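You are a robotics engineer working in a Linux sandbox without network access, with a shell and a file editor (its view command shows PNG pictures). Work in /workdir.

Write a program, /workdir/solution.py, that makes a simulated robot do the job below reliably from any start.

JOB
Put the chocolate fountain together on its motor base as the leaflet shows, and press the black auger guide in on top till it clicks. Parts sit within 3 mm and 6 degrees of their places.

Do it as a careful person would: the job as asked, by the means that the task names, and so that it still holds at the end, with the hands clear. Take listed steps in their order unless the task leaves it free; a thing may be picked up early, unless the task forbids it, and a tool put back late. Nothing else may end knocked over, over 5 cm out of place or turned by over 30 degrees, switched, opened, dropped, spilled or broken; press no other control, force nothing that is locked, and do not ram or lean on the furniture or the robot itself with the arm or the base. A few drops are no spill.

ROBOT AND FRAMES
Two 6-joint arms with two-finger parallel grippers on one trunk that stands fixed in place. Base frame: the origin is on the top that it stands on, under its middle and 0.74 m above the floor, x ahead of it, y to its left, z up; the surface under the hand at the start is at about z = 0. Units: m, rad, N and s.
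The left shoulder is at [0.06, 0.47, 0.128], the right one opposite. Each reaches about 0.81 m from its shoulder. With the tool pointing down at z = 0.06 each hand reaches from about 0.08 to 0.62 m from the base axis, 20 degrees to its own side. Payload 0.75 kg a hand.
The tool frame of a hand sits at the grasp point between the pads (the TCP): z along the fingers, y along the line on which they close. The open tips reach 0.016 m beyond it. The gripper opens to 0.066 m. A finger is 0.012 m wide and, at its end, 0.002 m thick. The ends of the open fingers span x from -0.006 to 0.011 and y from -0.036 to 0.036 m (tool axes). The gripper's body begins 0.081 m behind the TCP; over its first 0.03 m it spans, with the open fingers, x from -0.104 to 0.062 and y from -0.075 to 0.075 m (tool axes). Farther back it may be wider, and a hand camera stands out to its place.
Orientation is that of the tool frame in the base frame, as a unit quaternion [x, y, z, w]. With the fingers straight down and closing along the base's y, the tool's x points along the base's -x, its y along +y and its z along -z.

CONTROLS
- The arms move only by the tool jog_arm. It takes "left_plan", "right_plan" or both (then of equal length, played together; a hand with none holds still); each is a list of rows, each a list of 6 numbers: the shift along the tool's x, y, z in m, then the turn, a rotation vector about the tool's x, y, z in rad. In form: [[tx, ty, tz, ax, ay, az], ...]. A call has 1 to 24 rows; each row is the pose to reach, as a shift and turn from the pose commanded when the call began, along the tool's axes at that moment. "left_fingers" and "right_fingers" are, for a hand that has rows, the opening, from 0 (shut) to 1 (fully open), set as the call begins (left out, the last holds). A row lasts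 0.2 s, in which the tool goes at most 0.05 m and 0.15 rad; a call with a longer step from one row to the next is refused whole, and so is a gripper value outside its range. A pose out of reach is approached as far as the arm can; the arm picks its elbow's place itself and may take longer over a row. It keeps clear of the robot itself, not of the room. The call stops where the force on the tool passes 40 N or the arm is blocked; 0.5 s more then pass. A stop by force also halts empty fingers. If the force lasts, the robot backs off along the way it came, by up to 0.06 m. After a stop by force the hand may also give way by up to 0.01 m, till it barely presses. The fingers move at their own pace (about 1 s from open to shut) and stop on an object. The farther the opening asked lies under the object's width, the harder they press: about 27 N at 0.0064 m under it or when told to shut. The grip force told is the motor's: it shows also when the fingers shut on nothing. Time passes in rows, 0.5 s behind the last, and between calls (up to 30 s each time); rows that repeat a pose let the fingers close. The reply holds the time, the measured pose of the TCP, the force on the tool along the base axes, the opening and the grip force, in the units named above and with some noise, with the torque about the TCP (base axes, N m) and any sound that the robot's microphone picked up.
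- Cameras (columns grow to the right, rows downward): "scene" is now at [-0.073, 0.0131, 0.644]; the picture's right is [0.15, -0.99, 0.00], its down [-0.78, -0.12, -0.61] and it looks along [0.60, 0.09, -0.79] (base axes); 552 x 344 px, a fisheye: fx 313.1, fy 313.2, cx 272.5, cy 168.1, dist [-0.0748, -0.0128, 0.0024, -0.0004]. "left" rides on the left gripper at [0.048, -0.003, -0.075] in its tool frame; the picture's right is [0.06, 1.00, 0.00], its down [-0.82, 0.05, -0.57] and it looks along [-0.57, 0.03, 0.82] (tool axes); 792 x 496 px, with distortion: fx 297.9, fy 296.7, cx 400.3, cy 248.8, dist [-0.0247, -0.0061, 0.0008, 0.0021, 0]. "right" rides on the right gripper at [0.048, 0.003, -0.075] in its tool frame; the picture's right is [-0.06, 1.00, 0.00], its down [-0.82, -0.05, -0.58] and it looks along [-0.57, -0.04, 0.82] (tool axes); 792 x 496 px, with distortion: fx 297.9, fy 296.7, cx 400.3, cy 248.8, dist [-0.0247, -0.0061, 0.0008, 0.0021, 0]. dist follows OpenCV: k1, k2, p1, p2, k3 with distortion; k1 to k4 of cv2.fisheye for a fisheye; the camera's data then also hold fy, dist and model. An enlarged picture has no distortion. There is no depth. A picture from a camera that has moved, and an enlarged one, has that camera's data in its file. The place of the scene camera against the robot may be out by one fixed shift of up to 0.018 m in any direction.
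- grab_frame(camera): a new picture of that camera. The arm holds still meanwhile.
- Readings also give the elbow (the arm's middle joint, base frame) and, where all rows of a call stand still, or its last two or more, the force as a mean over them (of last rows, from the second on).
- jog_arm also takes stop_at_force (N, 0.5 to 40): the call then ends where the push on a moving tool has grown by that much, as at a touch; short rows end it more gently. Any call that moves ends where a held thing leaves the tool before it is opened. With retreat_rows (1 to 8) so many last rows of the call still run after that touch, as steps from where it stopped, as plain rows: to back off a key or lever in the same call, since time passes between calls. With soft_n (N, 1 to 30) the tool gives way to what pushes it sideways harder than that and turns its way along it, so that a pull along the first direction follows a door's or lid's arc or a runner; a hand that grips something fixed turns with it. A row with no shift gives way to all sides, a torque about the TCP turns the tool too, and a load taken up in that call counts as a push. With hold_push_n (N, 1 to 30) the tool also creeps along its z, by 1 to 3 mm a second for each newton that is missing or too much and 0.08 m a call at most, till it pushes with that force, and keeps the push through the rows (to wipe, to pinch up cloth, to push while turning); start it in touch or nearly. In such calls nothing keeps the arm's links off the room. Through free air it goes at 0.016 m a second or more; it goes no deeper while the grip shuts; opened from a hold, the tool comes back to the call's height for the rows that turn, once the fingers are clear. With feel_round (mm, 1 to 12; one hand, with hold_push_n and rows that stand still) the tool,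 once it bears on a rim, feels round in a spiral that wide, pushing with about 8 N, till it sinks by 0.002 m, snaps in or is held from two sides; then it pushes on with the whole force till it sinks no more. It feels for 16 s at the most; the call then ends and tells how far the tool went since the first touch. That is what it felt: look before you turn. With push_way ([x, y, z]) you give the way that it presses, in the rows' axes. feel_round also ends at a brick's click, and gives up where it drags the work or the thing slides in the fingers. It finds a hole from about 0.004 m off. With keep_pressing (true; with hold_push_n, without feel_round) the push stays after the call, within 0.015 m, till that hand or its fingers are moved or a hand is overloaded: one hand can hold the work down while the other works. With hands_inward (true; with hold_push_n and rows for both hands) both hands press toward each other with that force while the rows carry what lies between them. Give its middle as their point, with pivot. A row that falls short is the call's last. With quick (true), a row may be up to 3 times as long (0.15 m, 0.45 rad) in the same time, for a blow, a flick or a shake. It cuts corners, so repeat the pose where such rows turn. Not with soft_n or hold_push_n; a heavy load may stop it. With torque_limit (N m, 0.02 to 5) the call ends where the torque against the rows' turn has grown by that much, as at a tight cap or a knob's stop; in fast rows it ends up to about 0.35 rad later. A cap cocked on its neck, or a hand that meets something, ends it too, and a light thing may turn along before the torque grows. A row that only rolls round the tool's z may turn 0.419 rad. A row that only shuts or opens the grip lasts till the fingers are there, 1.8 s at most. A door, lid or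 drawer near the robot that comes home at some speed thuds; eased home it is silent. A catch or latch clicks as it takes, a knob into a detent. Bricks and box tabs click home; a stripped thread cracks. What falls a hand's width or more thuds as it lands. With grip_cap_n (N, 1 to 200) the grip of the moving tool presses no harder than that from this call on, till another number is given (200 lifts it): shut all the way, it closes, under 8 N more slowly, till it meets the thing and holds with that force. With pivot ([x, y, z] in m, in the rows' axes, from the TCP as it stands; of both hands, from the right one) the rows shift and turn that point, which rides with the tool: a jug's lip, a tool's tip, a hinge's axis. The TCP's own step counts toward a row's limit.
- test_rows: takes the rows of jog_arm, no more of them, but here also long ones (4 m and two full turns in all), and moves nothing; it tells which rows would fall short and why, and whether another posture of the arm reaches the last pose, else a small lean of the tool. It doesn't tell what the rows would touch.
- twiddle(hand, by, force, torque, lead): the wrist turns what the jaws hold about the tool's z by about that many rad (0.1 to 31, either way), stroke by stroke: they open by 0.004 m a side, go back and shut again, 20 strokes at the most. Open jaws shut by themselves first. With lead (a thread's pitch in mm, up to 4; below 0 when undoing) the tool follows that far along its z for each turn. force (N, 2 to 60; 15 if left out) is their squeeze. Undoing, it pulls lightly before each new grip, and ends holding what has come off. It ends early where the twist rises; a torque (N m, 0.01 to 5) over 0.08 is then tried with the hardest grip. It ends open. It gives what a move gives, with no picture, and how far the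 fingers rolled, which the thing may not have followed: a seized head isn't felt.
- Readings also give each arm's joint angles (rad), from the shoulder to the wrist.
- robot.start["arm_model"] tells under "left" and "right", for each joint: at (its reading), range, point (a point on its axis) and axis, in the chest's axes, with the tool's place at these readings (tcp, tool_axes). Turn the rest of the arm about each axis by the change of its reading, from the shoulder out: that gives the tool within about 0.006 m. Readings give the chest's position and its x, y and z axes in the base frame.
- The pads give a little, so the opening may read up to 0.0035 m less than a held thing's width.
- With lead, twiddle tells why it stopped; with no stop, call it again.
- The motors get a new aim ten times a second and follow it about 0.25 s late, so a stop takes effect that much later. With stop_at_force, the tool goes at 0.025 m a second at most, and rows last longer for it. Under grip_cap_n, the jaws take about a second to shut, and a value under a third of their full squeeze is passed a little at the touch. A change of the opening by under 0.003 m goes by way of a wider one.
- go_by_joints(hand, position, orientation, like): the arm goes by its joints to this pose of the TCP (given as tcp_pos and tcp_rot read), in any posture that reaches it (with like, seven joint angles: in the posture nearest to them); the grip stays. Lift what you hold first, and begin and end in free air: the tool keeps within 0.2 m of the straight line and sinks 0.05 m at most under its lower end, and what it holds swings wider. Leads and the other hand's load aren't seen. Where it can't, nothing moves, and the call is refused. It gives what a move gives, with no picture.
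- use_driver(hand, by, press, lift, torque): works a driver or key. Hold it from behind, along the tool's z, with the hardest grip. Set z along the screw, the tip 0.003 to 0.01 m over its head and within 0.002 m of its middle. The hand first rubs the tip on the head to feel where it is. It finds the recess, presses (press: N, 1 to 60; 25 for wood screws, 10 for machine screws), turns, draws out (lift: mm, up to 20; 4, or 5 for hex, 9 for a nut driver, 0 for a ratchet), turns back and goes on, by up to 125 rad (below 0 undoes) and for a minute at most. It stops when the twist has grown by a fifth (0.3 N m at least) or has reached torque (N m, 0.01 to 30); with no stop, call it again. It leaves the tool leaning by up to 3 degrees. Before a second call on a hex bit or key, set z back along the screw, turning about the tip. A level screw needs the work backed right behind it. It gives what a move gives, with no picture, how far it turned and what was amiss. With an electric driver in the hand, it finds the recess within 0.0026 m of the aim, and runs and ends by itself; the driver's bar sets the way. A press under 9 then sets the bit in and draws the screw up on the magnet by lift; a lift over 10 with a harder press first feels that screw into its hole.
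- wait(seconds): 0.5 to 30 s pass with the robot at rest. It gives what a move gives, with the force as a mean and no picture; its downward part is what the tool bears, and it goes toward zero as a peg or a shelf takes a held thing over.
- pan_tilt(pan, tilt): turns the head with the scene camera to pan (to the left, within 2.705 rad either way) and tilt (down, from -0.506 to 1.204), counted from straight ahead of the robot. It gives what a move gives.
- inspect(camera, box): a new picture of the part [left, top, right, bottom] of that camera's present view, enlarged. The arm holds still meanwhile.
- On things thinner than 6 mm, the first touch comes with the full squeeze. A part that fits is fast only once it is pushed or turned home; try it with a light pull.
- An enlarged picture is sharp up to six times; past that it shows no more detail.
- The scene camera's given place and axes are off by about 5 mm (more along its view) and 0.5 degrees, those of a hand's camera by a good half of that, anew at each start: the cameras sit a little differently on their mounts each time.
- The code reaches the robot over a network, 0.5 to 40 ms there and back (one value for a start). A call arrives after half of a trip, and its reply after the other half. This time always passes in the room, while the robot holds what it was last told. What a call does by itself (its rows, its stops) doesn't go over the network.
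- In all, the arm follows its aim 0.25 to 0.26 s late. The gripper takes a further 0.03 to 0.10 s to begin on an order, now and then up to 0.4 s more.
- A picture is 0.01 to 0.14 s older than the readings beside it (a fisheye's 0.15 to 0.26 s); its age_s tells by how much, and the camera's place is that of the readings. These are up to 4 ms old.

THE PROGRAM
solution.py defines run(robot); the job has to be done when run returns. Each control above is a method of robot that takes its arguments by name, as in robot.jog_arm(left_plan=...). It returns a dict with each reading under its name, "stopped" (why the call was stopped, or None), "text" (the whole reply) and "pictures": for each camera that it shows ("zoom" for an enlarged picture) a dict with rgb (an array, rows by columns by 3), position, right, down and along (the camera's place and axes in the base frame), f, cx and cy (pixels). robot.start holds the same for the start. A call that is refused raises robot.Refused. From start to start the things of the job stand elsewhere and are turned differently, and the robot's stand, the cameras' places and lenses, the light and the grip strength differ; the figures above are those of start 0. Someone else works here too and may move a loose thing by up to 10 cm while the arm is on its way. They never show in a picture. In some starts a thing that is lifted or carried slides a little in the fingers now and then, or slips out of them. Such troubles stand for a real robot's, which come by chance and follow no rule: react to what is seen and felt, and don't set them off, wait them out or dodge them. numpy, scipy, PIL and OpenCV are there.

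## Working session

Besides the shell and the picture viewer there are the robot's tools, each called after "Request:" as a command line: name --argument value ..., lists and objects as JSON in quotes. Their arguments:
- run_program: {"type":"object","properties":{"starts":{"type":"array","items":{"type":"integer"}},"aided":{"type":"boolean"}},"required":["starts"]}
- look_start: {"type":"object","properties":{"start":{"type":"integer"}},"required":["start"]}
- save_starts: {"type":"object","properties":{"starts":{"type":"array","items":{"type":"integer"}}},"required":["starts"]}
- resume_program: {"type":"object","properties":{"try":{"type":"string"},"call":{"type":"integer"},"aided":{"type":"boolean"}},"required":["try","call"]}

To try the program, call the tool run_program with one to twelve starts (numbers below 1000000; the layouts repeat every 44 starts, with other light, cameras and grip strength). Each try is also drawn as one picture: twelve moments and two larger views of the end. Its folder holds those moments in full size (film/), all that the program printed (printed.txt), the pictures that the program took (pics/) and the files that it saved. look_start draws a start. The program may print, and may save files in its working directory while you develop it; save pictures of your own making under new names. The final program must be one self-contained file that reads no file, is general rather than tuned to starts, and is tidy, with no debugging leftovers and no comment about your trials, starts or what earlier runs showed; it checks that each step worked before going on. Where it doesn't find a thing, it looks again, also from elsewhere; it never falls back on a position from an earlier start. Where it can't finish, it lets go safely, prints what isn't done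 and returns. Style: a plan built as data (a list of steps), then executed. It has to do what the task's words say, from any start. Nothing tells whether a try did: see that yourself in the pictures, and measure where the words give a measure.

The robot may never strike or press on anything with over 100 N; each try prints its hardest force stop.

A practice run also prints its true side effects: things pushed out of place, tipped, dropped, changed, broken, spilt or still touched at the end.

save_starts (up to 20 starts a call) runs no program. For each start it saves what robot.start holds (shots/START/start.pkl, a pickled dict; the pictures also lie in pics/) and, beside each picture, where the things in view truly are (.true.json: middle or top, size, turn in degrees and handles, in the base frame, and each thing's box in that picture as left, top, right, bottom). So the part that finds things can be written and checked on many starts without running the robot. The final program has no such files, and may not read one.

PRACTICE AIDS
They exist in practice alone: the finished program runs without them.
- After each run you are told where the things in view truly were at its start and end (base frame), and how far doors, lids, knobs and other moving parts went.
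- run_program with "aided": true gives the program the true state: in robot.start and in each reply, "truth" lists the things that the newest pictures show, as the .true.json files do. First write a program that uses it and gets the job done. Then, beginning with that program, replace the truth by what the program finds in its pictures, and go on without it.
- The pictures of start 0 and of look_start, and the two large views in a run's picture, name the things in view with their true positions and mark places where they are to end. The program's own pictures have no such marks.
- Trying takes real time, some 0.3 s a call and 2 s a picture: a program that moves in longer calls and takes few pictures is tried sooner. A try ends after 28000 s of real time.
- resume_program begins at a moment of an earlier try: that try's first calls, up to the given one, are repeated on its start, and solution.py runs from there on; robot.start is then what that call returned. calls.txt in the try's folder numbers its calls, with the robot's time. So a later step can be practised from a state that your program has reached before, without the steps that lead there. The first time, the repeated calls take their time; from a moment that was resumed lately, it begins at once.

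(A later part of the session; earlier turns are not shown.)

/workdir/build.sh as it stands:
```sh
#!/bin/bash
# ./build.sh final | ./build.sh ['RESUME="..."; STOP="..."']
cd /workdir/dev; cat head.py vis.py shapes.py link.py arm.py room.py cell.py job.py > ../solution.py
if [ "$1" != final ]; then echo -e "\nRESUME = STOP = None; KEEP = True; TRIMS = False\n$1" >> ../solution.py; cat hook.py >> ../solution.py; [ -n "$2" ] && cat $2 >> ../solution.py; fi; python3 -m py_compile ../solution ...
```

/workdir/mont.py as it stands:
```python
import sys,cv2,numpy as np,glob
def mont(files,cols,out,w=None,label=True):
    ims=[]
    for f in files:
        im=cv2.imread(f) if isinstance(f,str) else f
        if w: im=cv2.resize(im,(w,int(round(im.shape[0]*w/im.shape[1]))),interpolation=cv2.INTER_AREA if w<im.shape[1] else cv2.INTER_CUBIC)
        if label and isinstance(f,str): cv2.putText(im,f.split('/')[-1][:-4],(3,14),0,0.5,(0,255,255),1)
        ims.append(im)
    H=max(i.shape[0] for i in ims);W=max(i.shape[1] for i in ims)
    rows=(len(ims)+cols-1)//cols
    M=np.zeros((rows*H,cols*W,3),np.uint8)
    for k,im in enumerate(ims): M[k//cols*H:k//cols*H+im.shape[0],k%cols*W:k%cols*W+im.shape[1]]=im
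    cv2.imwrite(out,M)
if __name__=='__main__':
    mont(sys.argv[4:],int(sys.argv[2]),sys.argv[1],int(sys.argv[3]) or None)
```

Request:
run_program --starts '[0,1,2,4]'

```text
start 0: the program ran to its end; ended at 572 s after 508 calls; force stops 0; side effects: none; picture: runs/018_start0/film.png
truly, at the start (base frame, m): fountain motor base middle [0.295, 0.152, 0.046], turned -89.0 degrees; fountain basin middle [0.399, 0.389, 0.021], turned -87.0 degrees; auger middle [0.159, 0.272, 0.083], turned -104.0 degrees; fountain column middle [0.138, 0.089, 0.074], turned -140.0 degrees; large tier middle [0.413, -0.191, 0.017], turned 14.0 degrees; medium tier middle [0.431, -0.009, 0.017], turned -101.0 degrees; small tier middle [0.166, -0.171, 0.017], turned 79.0 degrees; crown middle [0.225, -0.042, 0.011], turned -163.0 degrees; auger guide middle [0.412, 0.186, 0.017], turned -71.0 degrees; auger stand middle [0.159, 0.272, 0.015], turned -104.0 degrees; leaflet middle [0.619, 0.11, 0.133], turned -90.0 degrees; purple tea tin middle [0.345, -0.34, 0.03], turned -65.0 degrees; green tea tin middle [0.435, -0.34, 0.03], turned -92.0 degrees
truly, at the end (base frame, m): fountain motor base middle [0.295, 0.151, 0.046], turned -89.0 degrees; fountain basin middle [0.295, 0.152, 0.083], turned -120.0 degrees; auger middle [0.295, 0.152, 0.145], turned -156.0 degrees; fountain column middle [0.296, 0.152, 0.14], turned -112.0 degrees; large tier middle [0.296, 0.152, 0.124], turned 135.0 degrees; medium tier middle [0.296, 0.152, 0.15], turned -71.0 degrees; small tier middle [0.296, 0.151, 0.176], turned 106.0 degrees; crown middle [0.296, 0.152, 0.211], turned -144.0 degrees; auger guide middle [0.296, 0.152, 0.223], turned 28.0 degrees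; purple tea tin middle [0.345, -0.34, 0.03], turned -65.0 degrees; red tea tin middle [0.345, -0.425, 0.03], turned -74.0 degrees; green tea tin middle [0.435, -0.34, 0.03], turned -92.0 degrees; tea scoop middle [0.245, -0.43, 0.009], turned -90.0 degrees; yellow tea tin middle [0.435, -0.425, 0.03], turned -101.0 degrees; auger stand middle [0.161, 0.27, 0.015], turned -104.0 degrees; blue tea tin middle [0.345, -0.51, 0.03], turned -83.0 degrees
the basin isn't where it was

start 1: the program ran to its end; ended at 566 s after 493 calls; force stops 0; side effects: none; picture: runs/018_start1/film.png
truly, at the start (base frame, m): fountain motor base middle [0.249, 0.136, 0.046], turned -98.0 degrees; fountain basin middle [0.296, 0.355, 0.021], turned -92.0 degrees; auger middle [-0.007, 0.261, 0.083], turned -110.0 degrees; fountain column middle [0.063, 0.103, 0.074], turned 116.0 degrees; large tier middle [0.293, -0.177, 0.017], turned -101.0 degrees; medium tier middle [0.34, -0.015, 0.017], turned -90.0 degrees; small tier middle [0.137, -0.195, 0.017], turned 5.0 degrees; crown middle [0.111, -0.023, 0.011], turned 39.0 degrees; auger guide middle [0.139, 0.299, 0.017], turned -133.0 degrees; black tea tin middle [0.335, -0.51, 0.03], turned -110.0 degrees; yellow tea tin middle [0.335, -0.425, 0.03], turned -101.0 degrees; green tea tin middle [0.335, -0.34, 0.03], turned -92.0 degrees; blue tea tin middle [0.245, -0.51, 0.03], turned -83.0 degrees; red tea tin middle [0.245, -0.425, 0.03], turned -74.0 degrees; purple tea tin middle [0.245, -0.34, 0.03], turned -65.0 degrees; leaflet middle [0.519, -0.68, 0.133], turned -90.0 degrees
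truly, at the end (base frame, m): fountain motor base middle [0.249, 0.136, 0.046], turned -98.0 degrees; fountain basin middle [0.249, 0.136, 0.083], turned -124.0 degrees; fountain column middle [0.249, 0.135, 0.14], turned 146.0 degrees; large tier middle [0.249, 0.135, 0.124], turned -122.0 degrees; medium tier middle [0.249, 0.135, 0.15], turned -59.0 degrees; small tier middle [0.249, 0.135, 0.176], turned -3.0 degrees; crown middle [0.25, 0.135, 0.211], turned 63.0 degrees; auger guide middle [0.249, 0.135, 0.223], turned 58.0 degrees; green tea tin middle [0.335, -0.34, 0.03], turned -92.0 degrees; purple tea tin middle [0.245, -0.34, 0.03], turned -65.0 degrees; yellow tea tin middle [0.335, -0.425, 0.03], turned -101.0 degrees; red tea tin middle [0.245, -0.425, 0.03], turned -74.0 degrees; black tea tin middle [0.335, -0.51, 0.03], turned -110.0 degrees; blue tea tin middle [0.245, -0.51, 0.03], turned -83.0 degrees; tea scoop middle [0.145, -0.43, 0.009], turned -90.0 degrees; leaflet middle [0.517, 0.1, 0.133], turned -90.0 degrees

start 2: the program ran to its end; ended at 317 s after 272 calls; force stops 0; side effects: none; picture: runs/018_start2/film.png
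truly, at the start (base frame, m): fountain motor base middle [0.37, 0.057, 0.046], turned 84.0 degrees; fountain basin middle [0.405, 0.26, 0.021], turned -90.0 degrees; auger middle [0.116, 0.252, 0.083], turned -111.0 degrees; fountain column middle [0.141, 0.023, 0.074], turned 159.0 degrees; large tier middle [0.402, -0.285, 0.017], turned -103.0 degrees; medium tier middle [0.413, -0.104, 0.017], turned -90.0 degrees; small tier middle [0.133, -0.301, 0.017], turned 97.0 degrees; crown middle [0.248, -0.166, 0.011], turned -164.0 degrees; auger guide middle [0.228, 0.014, 0.017], turned 66.0 degrees; leaflet middle [0.617, -0.006, 0.133], turned -90.0 degrees; purple tea tin middle [0.345, -0.44, 0.03], turned -65.0 degrees; auger stand middle [0.116, 0.252, 0.015], turned -111.0 degrees; green tea tin middle [0.435, -0.44, 0.03], turned -92.0 degrees; red tea tin middle [0.345, -0.525, 0.03], turned -74.0 degrees; yellow tea tin middle [0.435, -0.525, 0.03], turned -101.0 degrees; tea scoop middle [0.245, -0.53, 0.009], turned -90.0 degrees
truly, at the end (base frame, m): fountain motor base middle [0.37, 0.057, 0.046], turned 84.0 degrees; fountain basin middle [0.37, 0.057, 0.083], turned -110.0 degrees; auger middle [0.37, 0.057, 0.145], turned -135.0 degrees; fountain column middle [0.37, 0.056, 0.14], turned 178.0 degrees; large tier middle [0.371, 0.056, 0.124], turned -78.0 degrees; medium tier middle [0.413, -0.104, 0.017], turned -90.0 degrees; small tier middle [0.133, -0.301, 0.017], turned 97.0 degrees; crown middle [0.248, -0.166, 0.011], turned -164.0 degrees; auger guide middle [0.228, 0.014, 0.017], turned 66.0 degrees; leaflet middle [0.617, -0.006, 0.133], turned -90.0 degrees; auger stand middle [0.116, 0.251, 0.015], turned -111.0 degrees
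EXC

start 4: the program ran to its end; ended at 566 s after 497 calls; force stops 0; side effects: none; picture: runs/018_start4/film.png
truly, at the start (base frame, m): fountain motor base middle [0.298, 0.017, 0.046], turned -105.0 degrees; fountain basin middle [0.396, 0.288, 0.021], turned -91.0 degrees; auger middle [0.114, 0.163, 0.083], turned -122.0 degrees; fountain column middle [0.223, 0.176, 0.074], turned -107.0 degrees; large tier middle [0.464, -0.312, 0.017], turned -5.0 degrees; medium tier middle [0.432, -0.145, 0.017], turned -73.0 degrees; small tier middle [0.272, -0.159, 0.017], turned -17.0 degrees; crown middle [0.118, -0.159, 0.011], turned -77.0 degrees; auger guide middle [0.147, 0.071, 0.017], turned -16.0 degrees; auger stand middle [0.114, 0.163, 0.015], turned -122.0 degrees; purple tea tin middle [0.345, -0.44, 0.03], turned -65.0 degrees; leaflet middle [0.619, 0.01, 0.133], turned -90.0 degrees; green tea tin middle [0.435, -0.44, 0.03], turned -92.0 degrees; red tea tin middle [0.345, -0.525, 0.03], turned -74.0 degrees; yellow tea tin middle [0.435, -0.525, 0.03], turned -101.0 degrees; tea scoop middle [0.245, -0.53, 0.009], turned -90.0 degrees
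truly, at the end (base frame, m): fountain motor base middle [0.298, 0.017, 0.046], turned -105.0 degrees; fountain basin middle [0.298, 0.017, 0.083], turned -149.0 degrees; fountain column middle [0.298, 0.018, 0.14], turned -125.0 degrees; large tier middle [0.298, 0.018, 0.124], turned 38.0 degrees; medium tier middle [0.297, 0.018, 0.15], turned -51.0 degrees; small tier middle [0.298, 0.018, 0.176], turned -9.0 degrees; crown middle [0.298, 0.018, 0.211], turned -41.0 degrees; auger guide middle [0.298, 0.018, 0.223], turned 0.0 degrees; purple tea tin middle [0.345, -0.44, 0.03], turned -65.0 degrees; green tea tin middle [0.435, -0.44, 0.03], turned -92.0 degrees; red tea tin middle [0.345, -0.525, 0.03], turned -74.0 degrees; yellow tea tin middle [0.435, -0.525, 0.03], turned -101.0 degrees; tea scoop middle [0.245, -0.53, 0.009], turned -90.0 degrees; blue tea tin middle [0.345, -0.61, 0.03], turned -83.0 degrees; auger stand middle [0.114, 0.163, 0.015], turned -122.0 degrees; black tea tin middle [0.435, -0.61, 0.03], turned -110.0 degrees
the basin isn't where it was
```

```bash
cd /workdir; ./sum.py 018
```

```text
018_start0 basin L p0 0.12  | basin L p1 0.54 0.0/-0.6/3 | auger L p1 0.51 0.2/0.1/3 | colum L p3 0.54 0.5/-0.2/2 | large R p1 0.58 1.1/-0.6/3 | mediu L p1 0.67 0.5/0.2/3 | small L p1 0.53 0.3/0.2/5 | crown L p1 0.66 0.2/-0.1/7 | guide L p1 0.50 0.1/0.2/9
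      c35 TROUBLE the basin isn't where it was
      c500 TEXT heard: snap
      c508 END real 1108s
018_start1 basin L p1 0.53 0.7/-0.3/4 | auger L p1 0.48 0.5/0.3/3 | colum L p3 0.50 0.7/-0.4/2 | large L p2 0.56 0.4/0.2/4 | mediu L p1 0.53 0.9/0.1/3 | small L p1 0.48 0.4/0.2/3 | crown L p1 0.61 0.4/-0.2/5 | guide L p1 0.36 0.2/0.3/4
      c480 TEXT heard: snap
      c493 END real 1145s
018_start2 basin L p1 0.48 0.9/-0.6/7 | auger R p1 0.40 0.9/0.1/4 | colum L p3 0.40 1.1/-0.3/4 | large R p2f1 0.38 
      c271 Traceback (most recent call last): / line 1478, in run / line 1381, in run / line 1460, in fit_part / line 1350, in fit_part / line 1088, in withdraw / line 1081, in stand_by / line 1071, in travel / line 653, in go / line 1432, in new / line 630, in foll
      c271 END real 714s
018_start4 basin L p0 0.10  | basin L p1 0.48 0.5/-0.4/6 | auger R p1 0.34 0.6/0.2/1 | colum R p3 0.43 1.0/-0.0/5 | large R p1 0.47 0.5/-0.1/0 | mediu R p1 0.58 0.2/0.1/1 | small R p1 0.50 0.6/0.1/1 | crown L p1 0.52 0.4/-0.1/4 | guide L p1 0.45 0.4/-0.0/28
      c36 TROUBLE the basin isn't where it was
      c489 TEXT heard: snap
      c497 END real 1109s
```

```bash
cd /workdir; cp solution.py v/sol_018.py; tail -38 runs/018_start2/dbg.txt | grep -v "land miss" | cut -c1-600; grep -A22 "auger guide state" runs/018_start1/dbg.txt | tail -3; tail -24 runs/018_start1/dbg.txt | grep -v "land miss" | cut -c1-220
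```

```text
c213 #70 inspect column score 0.54 n1057 moved [0.3 0.4 0.1 -1.4 -5.1] SEAT [1.0 -0.5 -0.3 2.3 -3.1] A [0.1 0.3 -0.5] [-0.4 0.5 -0.5]
c213 ===== large tier state_213 real 475s cpu 16s {'left': '[-3 2 7 13 11 -47]', 'right': '[1 -0 4 -8 29 64]'}
c214 #71 follow_tower Stack score 0.57 n678 moved [0.6 -0.2 -0.3 1.3 -6.2]
c214 move large tier 0.73 right [0.49 -0.11 2.27 0.00 0.43 0.00] [1.04 0.59 0.61 0.00 1.38 -0.00] [60 139]
c216 #72 train_on_tower Stack score 0.49 n333 moved [4.4 -1.9 -2.9 17.9 -3.5]
c217 #73 train_on_tower Stack score 0.51 n551 moved [1.2 -4.9 1.5 -15.6 -4.2]
c220   gauge 2 [5.8 9.6 7.5 4.4 1.3 1.4] q [0.50 -0.09 2.26 -0.01 0.40 -0.04]
c222 #74 look_before_grip large tier score 0.77 n239 moved [-4.4 -0.2 -0.3 1.2 -2.4]
c223   right bring miss [-0.5 -1.2 -0.9 5.9 -3.4] F [1.3 -0.6 2.4] gap [65.7]
c225 #75 look_before_grip large tier score 0.71 n267 moved [-0.1 0.1 -0.0 -0.7 0.9]
c226   right pick miss [-0.4 0.6 -0.0 -3.5 2.1] F [1.2 0.1 3.3] gap [65.7]
c228 #76 look_before_grip large tier score 0.74 n268 moved [-0.1 0.1 0.1 -1.3 0.1]
c229   fingers 0.0 gap [56.7]
c230   right pick miss [1.9 0.9 2.1 0.2 -8.6] F [0.8 -1.0 -7.1] gap [56.7]
c232 #77 check_grip large tier score 0.70 n252 moved [0.3 -1.6 -0.4 1.4 -0.6]
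c235   gauge 2 [5.7 15.6 1.0 3.4 1.0 4.3] q [1.04 0.63 0.55 -0.02 1.38 -0.07]
c237 #78 check_grip large tier score 0.78 n252 moved [-0.2 0.1 0.0 -0.2 0.0]
c241 #80 sight large tier score 0.53 n360 moved [-1.6 -0.9 -1.8 5.0 -0.5] SEAT [2.9 -0.2 129.6 -27.3 -11.4] A [-0.0 0.2 0.3] [0.1 -0.1 0.0] no
c243   right bring miss [-1.0 0.5 -0.5 3.6 2.0] F [7.1 13.5 1.4] gap [56.7]
c248 #82 sight large tier score 0.58 n500 moved [0.4 -0.4 0.8 -13.8 5.0] SEAT [0.8 -0.1 56.3 -14.4 9.3] A no [0.4 -1.8 -0.5] [0.2 -0.8 0.2]
c249   press (7, 3.6)  F [2.6 6.4 6.7] gap [56.7] z 170.8 
c250   press (1, 2.0)  F [2.0 5.8 5.3] gap [56.7] z 170.7 
c254 #84 sight large tier score 0.59 n478 moved [0.2 -0.6 0.0 -21.5 3.4] SEAT [2.4 1.2 26.0 -5.3 -2.3] A no [0.1 -1.8 -0.8] [0.6 -0.1 -0.0]
c255   right bring miss [-1.3 -0.6 4.7 4.6 0.7] F [7.0 10.2 3.3] gap [56.7]
c263 #86 sight large tier score 0.51 n487 moved [0.4 -0.4 -0.4 -8.3 1.4] SEAT [-0.8 -0.6 29.9 -5.3 -2.8] A no [0.9 -1.7 -0.9] [0.7 0.1 0.0]
c264   press (7, 3.6) {'feel_round': 3} F [1.5 -6.8 9.2] gap [56.7] z 144.3 ['ch: [-0.0029, 0.0006, 0.0]']
c265   press (1, 2.0)  F [2.6 -6.9 5.3] gap [56.7] z 144.4 
c269 #88 sight large tier score 0.38 n457 moved [3.1 -2.4 -0.4 -18.1 5.7] SEAT [1.5 0.6 -0.4 8.4 -31.0] A [1.7 -1.7 2.0] [1.6 -1.3 0.3] [1.5 -2.8 0.7]
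c270   fingers 0.066 gap [66.0]
c271   right rise miss [12.3 -8.9 29.1 40.7 -40.3] F [-3.8 -11.6 -4.7] gap [66.0]
c271 END real 714s
c460 #148 sight auger guide score 0.36 n215 moved [-5.2 -7.3 -0.2 -27.5 10.2] SEAT [-4.9 -10.7 59.3 30.4 29.6] A [-1.6 0.1 2.3] [0.1 -0.5 0.2] [-6.7 -8.5 -11.2]
c461   left bring miss [1.1 1.1 0.5 3.4 -1.7] F [2.2 -9.0 4.0] gap [16.6]
c462   left bring miss [0.3 -2.2 -0.2 2.8 -2.5] F [1.6 -2.1 -0.6] gap [16.6]
c450 #145 check_grip auger guide score 0.68 n91 moved [0.5 -0.3 0.3 -12.2 -12.7]
c454   gauge 2 [3.5 7.5 10.0 3.1 2.1 3.2] q [-1.31 0.27 1.08 0.54 2.04 1.24]
c456 #146 check_grip auger guide score 0.55 n107 moved [0.7 -1.0 2.0 32.6 16.8]
c460 #148 sight auger guide score 0.36 n215 moved [-5.2 -7.3 -0.2 -27.5 10.2] SEAT [-4.9 -10.7 59.3 30.4 29.6] A [-1.6 0.1 2.3] [0.1 -0.5 0.2] [-6.7 -8.5 -11.2]
c461   left bring miss [1.1 1.1 0.5 3.4 -1.7] F [2.2 -9.0 4.0] gap [16.6]
c462   left bring miss [0.3 -2.2 -0.2 2.8 -2.5] F [1.6 -2.1 -0.6] gap [16.6]
c468 #150 sight auger guide score 0.51 n262 moved [5.3 4.7 0.1 -15.1 -41.4] SEAT [4.7 5.2 13.2 -9.4 -41.0] A [-0.0 0.6 0.4] [0.2 -0.0 -0.1] [3.3 4.8 -2.9]
c469   left bring miss [0.9 1.1 -2.5 9.3 0.6] F [-2.1 7.2 -4.3] gap [16.6]
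c474 #152 sight auger guide score 0.55 n265 moved [-0.7 3.6 -0.5 3.5 -3.1] SEAT [-0.8 4.2 11.7 10.3 1.8] A [-0.3 0.5 0.8] [0.3 0.2 -0.2] [-4.9 0.3 -0.6]
c479 #154 sight auger guide score 0.56 n210 moved [0.6 -2.1 -5.2 -7.8 -8.7] SEAT [1.4 -1.6 8.8 -8.9 -10.2] A [0.1 0.7 0.6] [0.2 -0.1 -0.0] [-0.2 4.0 2.5]
c480 TEXT heard: snap
c480   press (7, 3.6)  F [-0.5 -2.9 9.0] gap [16.6] z 237.7 
c481   press (1, 2.0)  F [-0.9 -2.7 8.3] gap [16.6] z 237.7 
c485 #156 sight auger guide score 0.46 n136 moved [-0.8 4.2 -0.5 2.5 2.4] SEAT [-0.3 2.6 -0.2 -7.2 -10.2] A [-0.0 0.1 0.4] [0.0 -0.5 -0.2] [0.1 6.0 3.8]
c486   press (1, 3.0)  F [-1.1 -0.4 5.6] gap [16.6] z 237.5 
c487   fingers 0.0366 gap [36.6]
c488   left rise miss [-0.4 -0.8 -0.8 0.6 0.7] F [-2.3 8.2 -5.1] gap [36.6]
c490   fingers 0.066 gap [65.5]
c493 #157 inspect auger guide score 0.68 n277 moved [0.2 -2.6 0.4 11.3 9.6] SEAT [-0.2 -0.0 0.3 4.1 -0.6] A [-2.1 -0.4 3.2] [-0.1 -0.2 -0.1]
c493 END real 1145s
```

```bash
cd /workdir; d=runs/018_start1/dbg; python3 mont.py v/a.png 3 528 $d/148_0.jpg $d/148_1.jpg $d/147_0.jpg $d/152_1.jpg $d/152_2.jpg $d/151_0.jpg runs/018_start2/dbg/082_[012].jpg; grep -h " sight " runs/018_start[0124]/dbg.txt | sed -E 's/.* sight (.*) score ([0-9.]+) n([0-9]+) moved (\[[^]]*\]) SEAT \[\S+ \S+ (\S+) .* A (.*)/\1 \2 \4 h\5 \6/' | awk 'NR<=62' | cut -c1-150
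```

```text
basin 0.64 [0.7 2.3 -0.9 7.0 0.4] h55.7 [-0.2 -0.9 0.2] [0.2 -0.1 0.2] no
basin 0.62 [-0.1 0.7 -0.1 -3.1 -0.1] h33.1 [-0.4 -0.5 0.2] [0.1 0.3 -0.3] no
basin 0.54 [0.0 0.0 0.2 8.0 -1.7] h-0.4 [-0.4 -0.2 0.2] [0.2 -0.9 0.4] no
auger 0.51 [-0.9 -8.7 6.7 -83.9 -24.9] h59.9 [0.2 0.5 -0.4] [-0.2 3.6 -1.3] [-1.5 2.9 -1.9]
auger 0.53 [-0.2 1.0 0.0 6.7 0.5] h22.8 [0.4 0.3 -0.7] [-0.1 4.5 -1.7] no
auger 0.54 [0.4 0.2 0.2 -1.0 0.4] h21.5 [0.4 0.3 -0.5] [-0.2 4.1 -1.6] no
auger 0.54 [-0.6 -0.4 0.0 -3.7 5.0] h0.5 [0.4 0.2 -0.3] [-0.2 4.3 -1.6] no
column 0.56 [-1.5 -1.8 -1.6 -4.4 -9.5] h177.5 [-0.8 0.3 -0.9] [0.1 0.2 0.3] [-1.5 -1.8 -2.0]
column 0.62 [0.9 0.2 0.9 -3.5 4.1] h134.6 [-0.7 0.2 -0.9] [0.0 0.3 -0.0] [0.1 0.1 -0.3]
column 0.56 [0.4 -0.7 0.6 5.4 1.0] h71.3 [0.3 0.3 -1.3] [0.0 0.6 -0.2] [0.2 -0.9 -0.1]
column 0.56 [-0.0 0.2 -0.1 -0.4 -1.4] h76.2 [0.4 0.5 -1.3] [0.1 0.5 -0.2] [-0.4 -0.5 -0.5]
column 0.54 [0.8 -0.2 1.6 1.0 1.0] h15.4 [0.5 0.2 -1.1] [-0.1 0.6 -0.2] [0.6 -0.7 -0.1]
column 0.54 [-0.3 -0.2 -0.8 -2.3 -0.6] h19.1 [0.7 0.3 -1.4] [-0.1 0.6 -0.3] [-0.2 -0.5 -1.1]
column 0.54 [-4.3 5.8 -0.0 47.2 37.0] h-0.1 [0.5 0.2 -1.2] [-0.1 0.9 -0.2] [0.2 -0.2 -0.5]
large tier 0.69 [1.7 -2.9 1.5 1.3 -2.7] h133.1 [-0.4 0.6 -0.0] [0.1 0.6 0.2] no
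large tier 0.60 [-0.1 0.4 -0.4 9.7 -4.2] h52.8 [0.0 0.3 0.1] [0.0 -1.0 -0.4] [-0.3 -2.2 0.1]
large tier 0.67 [-0.0 0.1 0.1 -3.6 3.3] h51.2 [-0.1 0.3 0.3] [0.0 -1.3 -0.4] [-0.4 0.1 -0.1]
large tier 0.58 [0.1 0.2 -0.1 5.3 0.8] h55.1 [-0.0 0.4 0.2] [0.1 -0.7 -0.2] [-1.6 -3.8 0.2]
large tier 0.70 [-0.6 -0.6 -0.6 -19.1 4.3] h-0.4 [-0.6 -0.3 0.3] [0.0 -0.5 -0.4] [-0.6 -0.7 -0.2]
medium tier 0.73 [-0.6 -1.8 -0.8 4.3 1.6] h109.0 [-0.6 -0.2 1.0] [0.0 -1.2 0.4] no
medium tier 0.68 [0.0 0.3 0.0 -2.1 3.1] h52.8 [-1.0 -0.5 1.9] [-0.1 0.2 -0.0] [0.2 0.4 0.1]
medium tier 0.67 [0.2 0.1 0.1 -2.2 -2.5] h53.0 [-0.8 0.0 1.8] [-0.1 0.4 -0.1] [0.3 -0.1 -0.1]
medium tier 0.77 [-1.7 2.0 -0.1 42.8 38.7] h1.3 [-1.2 0.4 1.6] [-0.5 0.6 -0.1] [-0.4 0.4 -0.1]
small tier 0.72 [-1.0 -0.4 -0.3 -5.1 -0.5] h86.5 [-1.0 -0.3 1.9] [0.2 0.2 -0.3] [-1.3 -0.7 -0.2]
small tier 0.53 [0.1 0.1 0.1 -1.4 2.7] h41.6 [-0.6 -0.2 1.6] [0.2 -0.0 -0.1] [0.7 -1.0 -0.7]
small tier 0.73 [-0.2 0.8 0.4 8.2 6.7] h0.2 [-0.9 -0.2 2.2] [0.3 -0.1 0.1] [0.1 0.2 -0.0]
crown 0.66 [-1.9 -1.3 -0.1 -4.1 1.6] h62.2 [-1.3 -0.4 2.0] [0.3 -0.3 0.0] [-1.8 -1.3 -0.0]
crown 0.68 [0.4 0.2 0.1 -0.9 -0.8] h16.2 [-1.6 -0.6 2.2] [0.3 0.4 -0.3] [0.2 0.2 -0.2]
crown 0.69 [-0.3 0.5 0.3 16.0 16.5] h-0.1 [-0.6 -0.1 1.3] [0.2 0.4 -0.3] [0.3 0.4 -0.3]
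auger guide 0.58 [-2.3 -1.7 -1.8 -2.3 11.2] h62.9 [-1.8 -0.7 2.1] [0.2 -0.1 -0.1] [-2.5 -1.5 -1.0]
auger guide 0.55 [0.2 0.1 0.0 -9.1 -6.7] h14.3 [-1.4 -0.5 2.1] [0.2 0.4 -0.4] [-0.4 0.3 0.2]
auger guide 0.50 [0.7 -0.1 -0.3 -3.2 -15.3] h1.0 [-1.6 -0.5 2.1] [0.1 0.1 -0.2] [-0.4 0.6 0.1]
basin 0.62 [3.2 -0.7 0.1 5.1 4.6] h57.7 [-0.2 -0.6 0.3] [0.3 -0.2 0.3] no
basin 0.57 [0.0 0.3 -0.1 -2.2 0.7] h33.9 [-0.3 -0.4 0.4] [0.3 -0.7 0.5] no
basin 0.53 [-0.7 -0.2 0.2 10.2 6.3] h-0.3 [-0.3 -0.3 0.0] [0.0 -1.1 0.8] no
auger 0.52 [3.3 13.9 -6.4 62.8 -34.7] h58.3 [0.3 0.4 -0.9] [-0.4 2.6 -1.2] [-1.1 4.4 -1.6]
auger 0.57 [0.4 -0.9 0.2 4.7 -0.9] h21.7 [0.8 0.4 -1.3] [-0.5 3.3 -1.5] no
auger 0.48 [-0.2 0.7 0.3 9.6 3.2] h0.4 [0.9 0.4 -1.3] [-0.4 3.8 -1.7] [-6.4 -9.6 -1.6]
column 0.61 [0.3 -1.4 -1.6 -5.8 -2.0] h177.4 [-0.6 0.4 -1.3] [0.3 0.0 0.3] [0.2 -1.6 -2.4]
column 0.58 [0.1 -0.1 0.6 0.4 -0.8] h134.4 [0.2 0.7 -1.7] [0.2 0.3 -0.1] [0.5 -0.4 -0.7]
column 0.55 [-0.4 -0.4 -0.8 2.8 -2.0] h69.3 [0.8 0.7 -1.8] [0.1 0.5 -0.1] [-0.2 -0.7 -0.7]
column 0.55 [-0.3 -0.1 0.0 -1.3 -2.2] h74.8 [0.5 0.6 -1.5] [0.1 0.6 -0.2] [-0.1 -0.3 -0.3]
column 0.51 [0.5 -0.1 1.6 3.2 5.1] h14.8 [1.0 0.5 -1.8] [0.1 0.7 -0.3] [0.6 -0.9 0.1]
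column 0.51 [-0.3 0.1 -1.0 -0.8 2.4] h19.4 [0.6 0.3 -1.4] [0.0 0.4 -0.2] [0.2 -0.6 -1.0]
column 0.50 [1.0 -1.5 0.5 -14.1 -8.2] h20.7 [0.6 0.3 -1.4] [0.0 0.4 -0.2] [0.4 -0.7 -0.4]
column 0.50 [0.9 -1.9 0.1 -13.2 -6.4] h19.3 [0.6 0.3 -1.4] [0.0 0.5 -0.2] [0.2 -0.0 -1.0]
column 0.54 [-0.7 2.0 -0.2 14.2 8.1] h-0.3 [0.7 0.3 -1.3] [0.2 1.0 -0.4] [-0.3 0.9 -1.0]
large tier 0.70 [-0.3 -1.4 0.7 1.5 1.8] h137.3 [-0.6 0.0 -0.2] [0.1 -1.3 0.4] no
large tier 0.66 [-0.1 -0.2 0.0 -2.7 -0.5] h54.5 [-0.4 0.1 0.0] [0.0 0.6 -0.2] [0.1 -1.7 0.2]
large tier 0.66 [0.0 3.8 -0.1 93.7 -10.4] h4.8 [-1.0 1.2 0.4] [0.4 -1.0 0.5] [-0.4 2.5 -0.2]
large tier 0.62 [0.6 -0.1 0.5 -3.7 1.6] h8.5 [-1.4 1.0 0.7] [0.1 0.1 0.3] [0.4 0.5 1.7]
large tier 0.58 [0.3 0.5 0.4 12.1 3.9] h0.0 [-1.2 1.1 0.6] [-0.1 -0.2 0.6] [0.7 1.0 1.4]
medium tier 0.53 [2.0 1.3 -1.0 3.3 7.8] h114.5 [-0.5 0.4 1.1] [0.0 -0.0 -0.3] [1.9 2.9 1.7]
medium tier 0.62 [0.2 -0.1 -0.2 -3.0 -7.1] h51.8 [-0.4 0.3 1.6] [-0.1 0.9 -0.6] [0.8 -0.3 -0.3]
medium tier 0.72 [-0.2 -0.4 0.0 2.4 11.8] h0.1 [-0.4 -0.3 1.7] [0.5 0.1 -0.1] [0.4 -0.2 -0.1]
small tier 0.58 [-0.3 -0.5 -0.0 -2.8 -2.1] h84.8 [-0.9 0.2 1.7] [-0.1 0.3 -0.3] [-1.0 -1.9 -0.5]
small tier 0.48 [-0.8 -0.1 0.5 17.2 5.6] h42.1 [-1.3 -0.2 2.2] [-0.0 0.5 -0.4] [-0.5 -1.1 -0.5]
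small tier 0.73 [0.6 1.7 -0.5 -2.1 0.9] h0.1 [-0.4 0.8 1.5] [0.3 0.6 -0.1] [0.2 0.5 -0.5]
crown 0.64 [0.8 1.1 -0.9 1.4 6.3] h58.1 [-1.1 0.3 1.8] [0.1 0.3 -0.2] [0.9 0.8 -1.1]
crown 0.61 [0.3 0.1 0.2 -0.7 -3.8] h18.1 [-1.2 0.0 2.0] [0.1 1.0 -0.5] [0.4 -0.3 -0.3]
crown 0.66 [-0.3 0.3 -0.3 22.8 16.1] h-0.2 [-0.5 0.3 1.1] [0.0 1.0 -0.5] [0.0 -0.1 -0.1]
auger guide 0.36 [-5.2 -7.3 -0.2 -27.5 10.2] h59.3 [-1.6 0.1 2.3] [0.1 -0.5 0.2] [-6.7 -8.5 -11.2]
```

View /workdir/v/a.png

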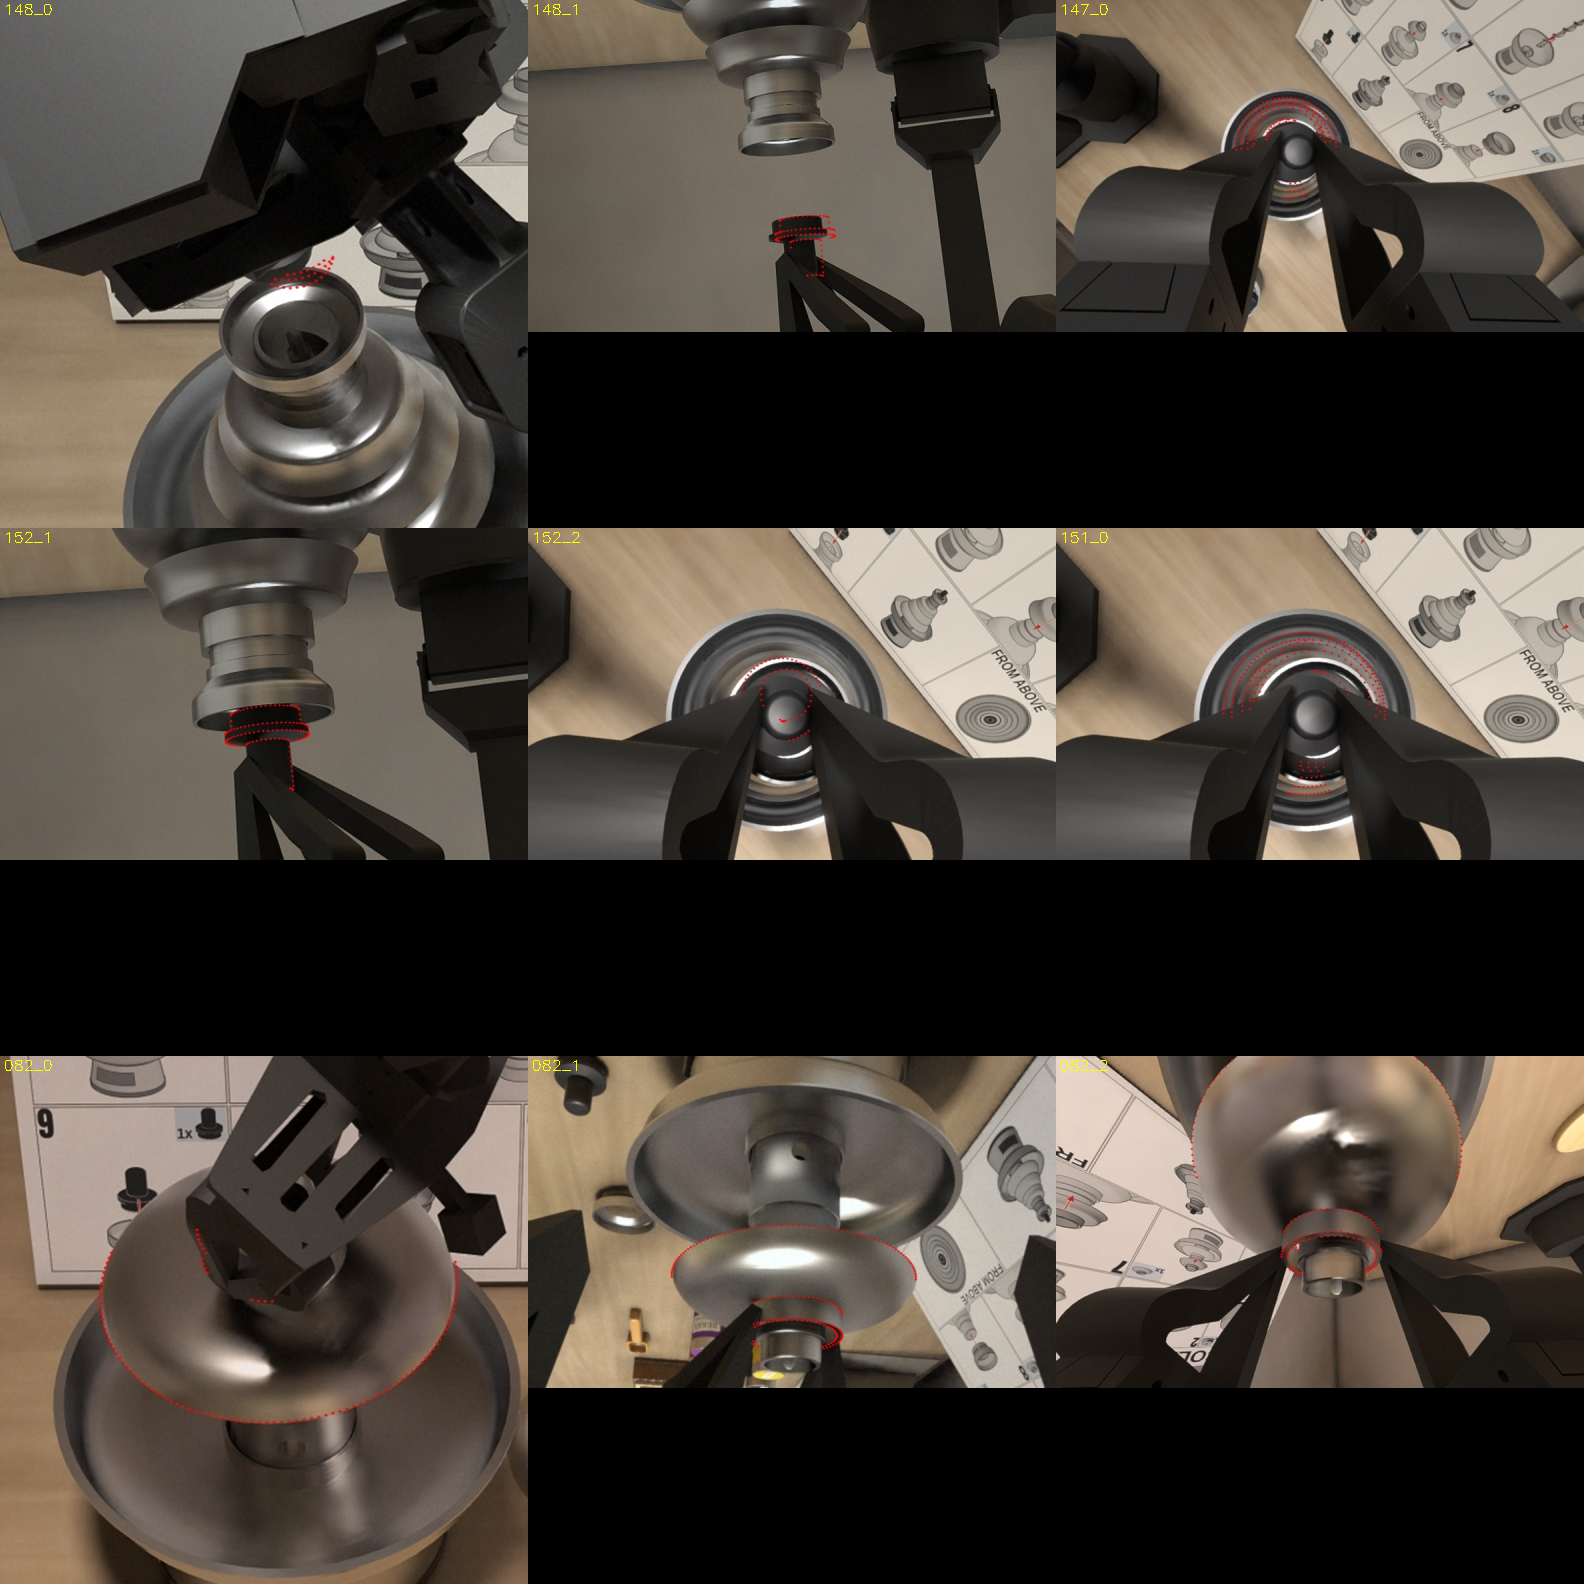

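```bash
cd /workdir/dev; wc -l *.py; cat build.sh; cat head.py; cat arm.py
```

```text
   168 arm.py
    81 arm0.py
    44 bundle.py
   229 cell.py
    14 data.py
    13 e1.py
    26 e2.py
    83 e3.py
    67 e4.py
    35 exp_lib.py
    31 feas.py
     8 head.py
    91 hook.py
   357 job.py
     3 lib.py
    84 link.py
    35 meas0.py
    18 meas1.py
   106 room.py
    42 shapes.py
    36 t1.py
    12 t2.py
    17 tools.py
    26 tune.py
   393 vis.py
   230 vis_old.py
    20 x_rep.py
  2269 total
import itertools
from collections import namedtuple

import cv2
import numpy as np
from scipy.spatial import ConvexHull
from scipy.spatial.transform import Rotation



class Trouble(Exception):
    """Something went wrong that a new try may mend."""


class Arm:
    """One arm: its readings, what the cameras have shown of their errors, and its moves."""

    ERROR_SIZE = np.array([0.02, 0.015, 0.015, 0.05, 0.03, 0.05, 0.008, 0.008])
    ERROR_DRIFT = np.array([0.002, 0.005, 0.005, 0.015, 0.01, 0.01, 0.001, 0.001])

    def __init__(self, robot, side):
        self.robot, self.side = robot, side
        model, chest = robot.start["arm_model"][side], np.array(robot.start["chest position"])
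        self.nominal, self.linkage = Linkage(model, chest), Linkage(model, chest)
        self.offsets = np.zeros(6)
        self.doubt = np.diag(self.ERROR_SIZE ** 2)
        self.slack = np.array([0.003, 0.007, 0.006, 0.004, 0.002, 0.003])
        self.lag = np.zeros(6)
        self.clicked = False
        self.read(robot.start)
        self.corrected_at = self.q
        self.mount = inverse(self.nominal.tool(self.q)) @ camera_pose(robot.start["pictures"][side])
        self.mount_error = np.eye(4)

    def read(self, reply):
        """Take the joint angles from a reply, refined by the finer reading of the tool's pose."""
        def reading(name):
            return np.array(reply[f"{self.side}_{name}"])

        q = reading("joint angles")[JOINTS] * self.nominal.signs
        T = self.nominal.tool(q)
        R = Rotation.from_quat(reading("tcp_rot")).as_matrix()
        miss = np.r_[reading("tcp_pos") - T[:3, 3], rotation_vector(R @ T[:3, :3].T)]
        weights = np.repeat([20.0, 1.0], 3)
        J = self.nominal.jacobian(q) * weights[:, None]
        self.q = q + np.linalg.solve(J.T @ J + np.eye(6), J.T @ (miss * weights))
        self.gap, self.force = float(reading("finger_gap")), reading("ft_force")

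    @property
    def joints(self):
        return self.q + self.offsets

    @property
    def tool(self):
        return self.linkage.tool(self.joints)

    def balls(self):
        return self.linkage.balls(self.joints, self.gap)

    def true_camera(self, given):
        """The best knowledge of the hand camera's pose, from the pose that its picture gives."""
        return self.tool @ inverse(self.mount_error) @ inverse(self.nominal.tool(self.q)) @ given

    def correct(self, local, true, noise):
        """Learn the arm's errors from the true origin and axis of a frame given in the tool's frame."""
        travel = min(1.0, 0.1 + np.linalg.norm(self.q - self.corrected_at))
        self.doubt = self.doubt + np.diag((travel * self.ERROR_DRIFT) ** 2)
        self.corrected_at = self.q
        J = np.c_[self.linkage.jacobian(self.joints, local[:3, 3])[:5], np.eye(5, 2)]
        gain = self.doubt @ J.T @ np.linalg.inv(J @ self.doubt @ J.T + np.diag(np.square(noise)))
        change = gain @ way_to(self.tool @ local, true)[:5]
        self.doubt = self.doubt - gain @ J @ self.doubt
        self.offsets = self.offsets + change[:6]
        self.linkage.shoulder = self.linkage.shoulder + np.r_[change[6:], 0]

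    def jog(self, rows, fingers=None, **options):
        options[f"{self.side}_plan"] = np.asarray(rows, float).tolist()
        if fingers is not None:
            options[f"{self.side}_fingers"] = fingers
        reply = self.robot.jog_arm(**options)
        self.read(reply)
        self.clicked |= any(sound in reply["text"] for sound in ("snap", "click"))
        return reply

    def set_gap(self, gap):
        self.jog(np.zeros((2, 6)), min(gap / OPEN_GAP, 1.0))

    def paced(self, path, speed):
        """The joint path from here, cut into rows that go at this share of the travelling speed."""
        corners = [self.joints] + list(path)
        dense = np.vstack([np.linspace(a, b, 30, endpoint=False) for a, b in zip(corners, corners[1:])] + [path[-1]])
        T = self.linkage.tool(dense)
        turns = rotation_vector(T[1:, :3, :3] @ np.swapaxes(T[:-1, :3, :3], 1, 2))
        costs = np.max([np.linalg.norm(np.diff(T[:, :3, 3], axis=0), axis=1) / 0.035,
                        np.linalg.norm(turns, axis=1) / 0.095, abs(np.diff(dense, axis=0)).max(1) / 0.15], axis=0)
        along = np.r_[0, np.cumsum(costs)] / speed
        marks = np.linspace(0, along[-1], int(along[-1]) + 2)[1:]
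        return np.array([np.interp(marks, along, joint) for joint in dense.T]).T

    def follow(self, path, speed=1.0, **options):
        """Go along a joint path, taking up the slack of each joint that turns back. Tells why it stopped, if it did."""
        aims, last, lag = [], self.joints, self.lag
        for q in self.paced(path, speed):
            moving = abs(q - last) > 2e-4
            lag, last = np.where(moving, np.sign(q - last) * self.slack, lag), np.where(moving, q, last)
            aims.append(q - self.offsets + lag - self.lag)
        self.lag = lag
        poses = self.nominal.tool(np.array([self.q] + aims + [aims[-1]] * (1 + min(2, len(aims) // 3))))
        for first in range(0, len(poses) - 1, 24):
            rows = inverse(poses[first]) @ poses[first + 1:first + 25]
            reply = self.jog(np.c_[rows[:, :3, 3], rotation_vector(rows[:, :3, :3])], **options)
            if reply["stopped"]:
                self.lag = np.zeros(6)
                return reply["stopped"]
        return None

    def path_through(self, local, goals):
        """A joint path that takes a frame on the tool straight through the origins and axes of the goals."""
        q, path = self.joints, []
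        weights = np.array([1, 1, 1, 0.15, 0.15, 0.03])
        for goal in goals:
            start = self.linkage.tool(q) @ local
            way = way_to(start, goal)
            count = int(np.linalg.norm(way * weights) / 0.01) + 1
            for aim in [nudged(start, way * k / count) for k in range(1, count + 1)]:
                for _ in range(3):
                    J = self.linkage.jacobian(q, local[:3, 3]) * weights[:, None]
                    miss = way_to(self.linkage.tool(q) @ local, aim) * weights
                    q = q + np.linalg.solve(J.T @ J + 0.008 ** 2 * np.eye(6), J.T @ miss)
                path.append(q)
        return path

    def go(self, path, speed=1.0):
        stopped = self.follow(path, speed)
        if stopped:
            raise Trouble(f"the {self.side} arm was stopped: {stopped}")

    def gauge(self):
        """Measure each joint's slack under the present load, by a small swing up and back."""
        swing = np.array([0.012, 0.016, 0.016, 0.016, -0.016, 0.016])
        for _ in range(2):
            self.go([self.joints - swing], 0.15)
            before = self.q
            self.go([self.joints + swing], 0.15)
            short = 1 - (self.q - before) / swing
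            self.slack = np.clip(self.slack + short * abs(swing) / 2, 0.001, 0.03)
            self.lag = np.sign(swing) * self.slack
            if short.max() < 0.75:
                break

    def land(self, local, goal):
        """Back off a little and come down on the goal. The joints then trail their aims alike each time."""
        above, target = (self.path_through(local, [raised(goal, height)])[-1] for height in (0.007, 0.0))
        run = target - above
        way = np.where(abs(run) > 0.002, np.sign(run), np.where(self.lag < 0, -1, 1))
        start = target - way * np.maximum(abs(run), 0.005)
        self.go([start, target], 0.12)

    def bring(self, local, goal, tolerance=0.002, speed=0.35):
        """Take a frame on the tool straight to the goal through free air."""
        if np.linalg.norm(way_to(self.tool @ local, goal)[:3]) > 0.005:
            self.go(self.path_through(local, [goal]), speed)
        for attempt in range(4):
            miss = np.linalg.norm(way_to(self.tool @ local, goal)[:3] * (1, 1, 0.5))
            if miss < tolerance:
                return
            if attempt > 1 and miss > 0.006:
                raise Trouble(f"something is in the {self.side} hand's way")
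            self.land(local, goal)

    def press(self, force, seconds, **options):
        """Creep straight down till the tool pushes with this force. Tells why it stopped, if it did."""
        lower = self.path_through(np.eye(4), [raised(self.tool, -0.005)])[-1] - self.offsets
        way = unit((inverse(self.nominal.tool(self.q)) @ self.nominal.tool(lower))[:3, 3])
        rows = np.zeros((round(seconds / 0.2), 6))
        return self.jog(rows, hold_push_n=force, push_way=way.tolist(), **options)["stopped"]cat: build.sh: No such file or directory
```

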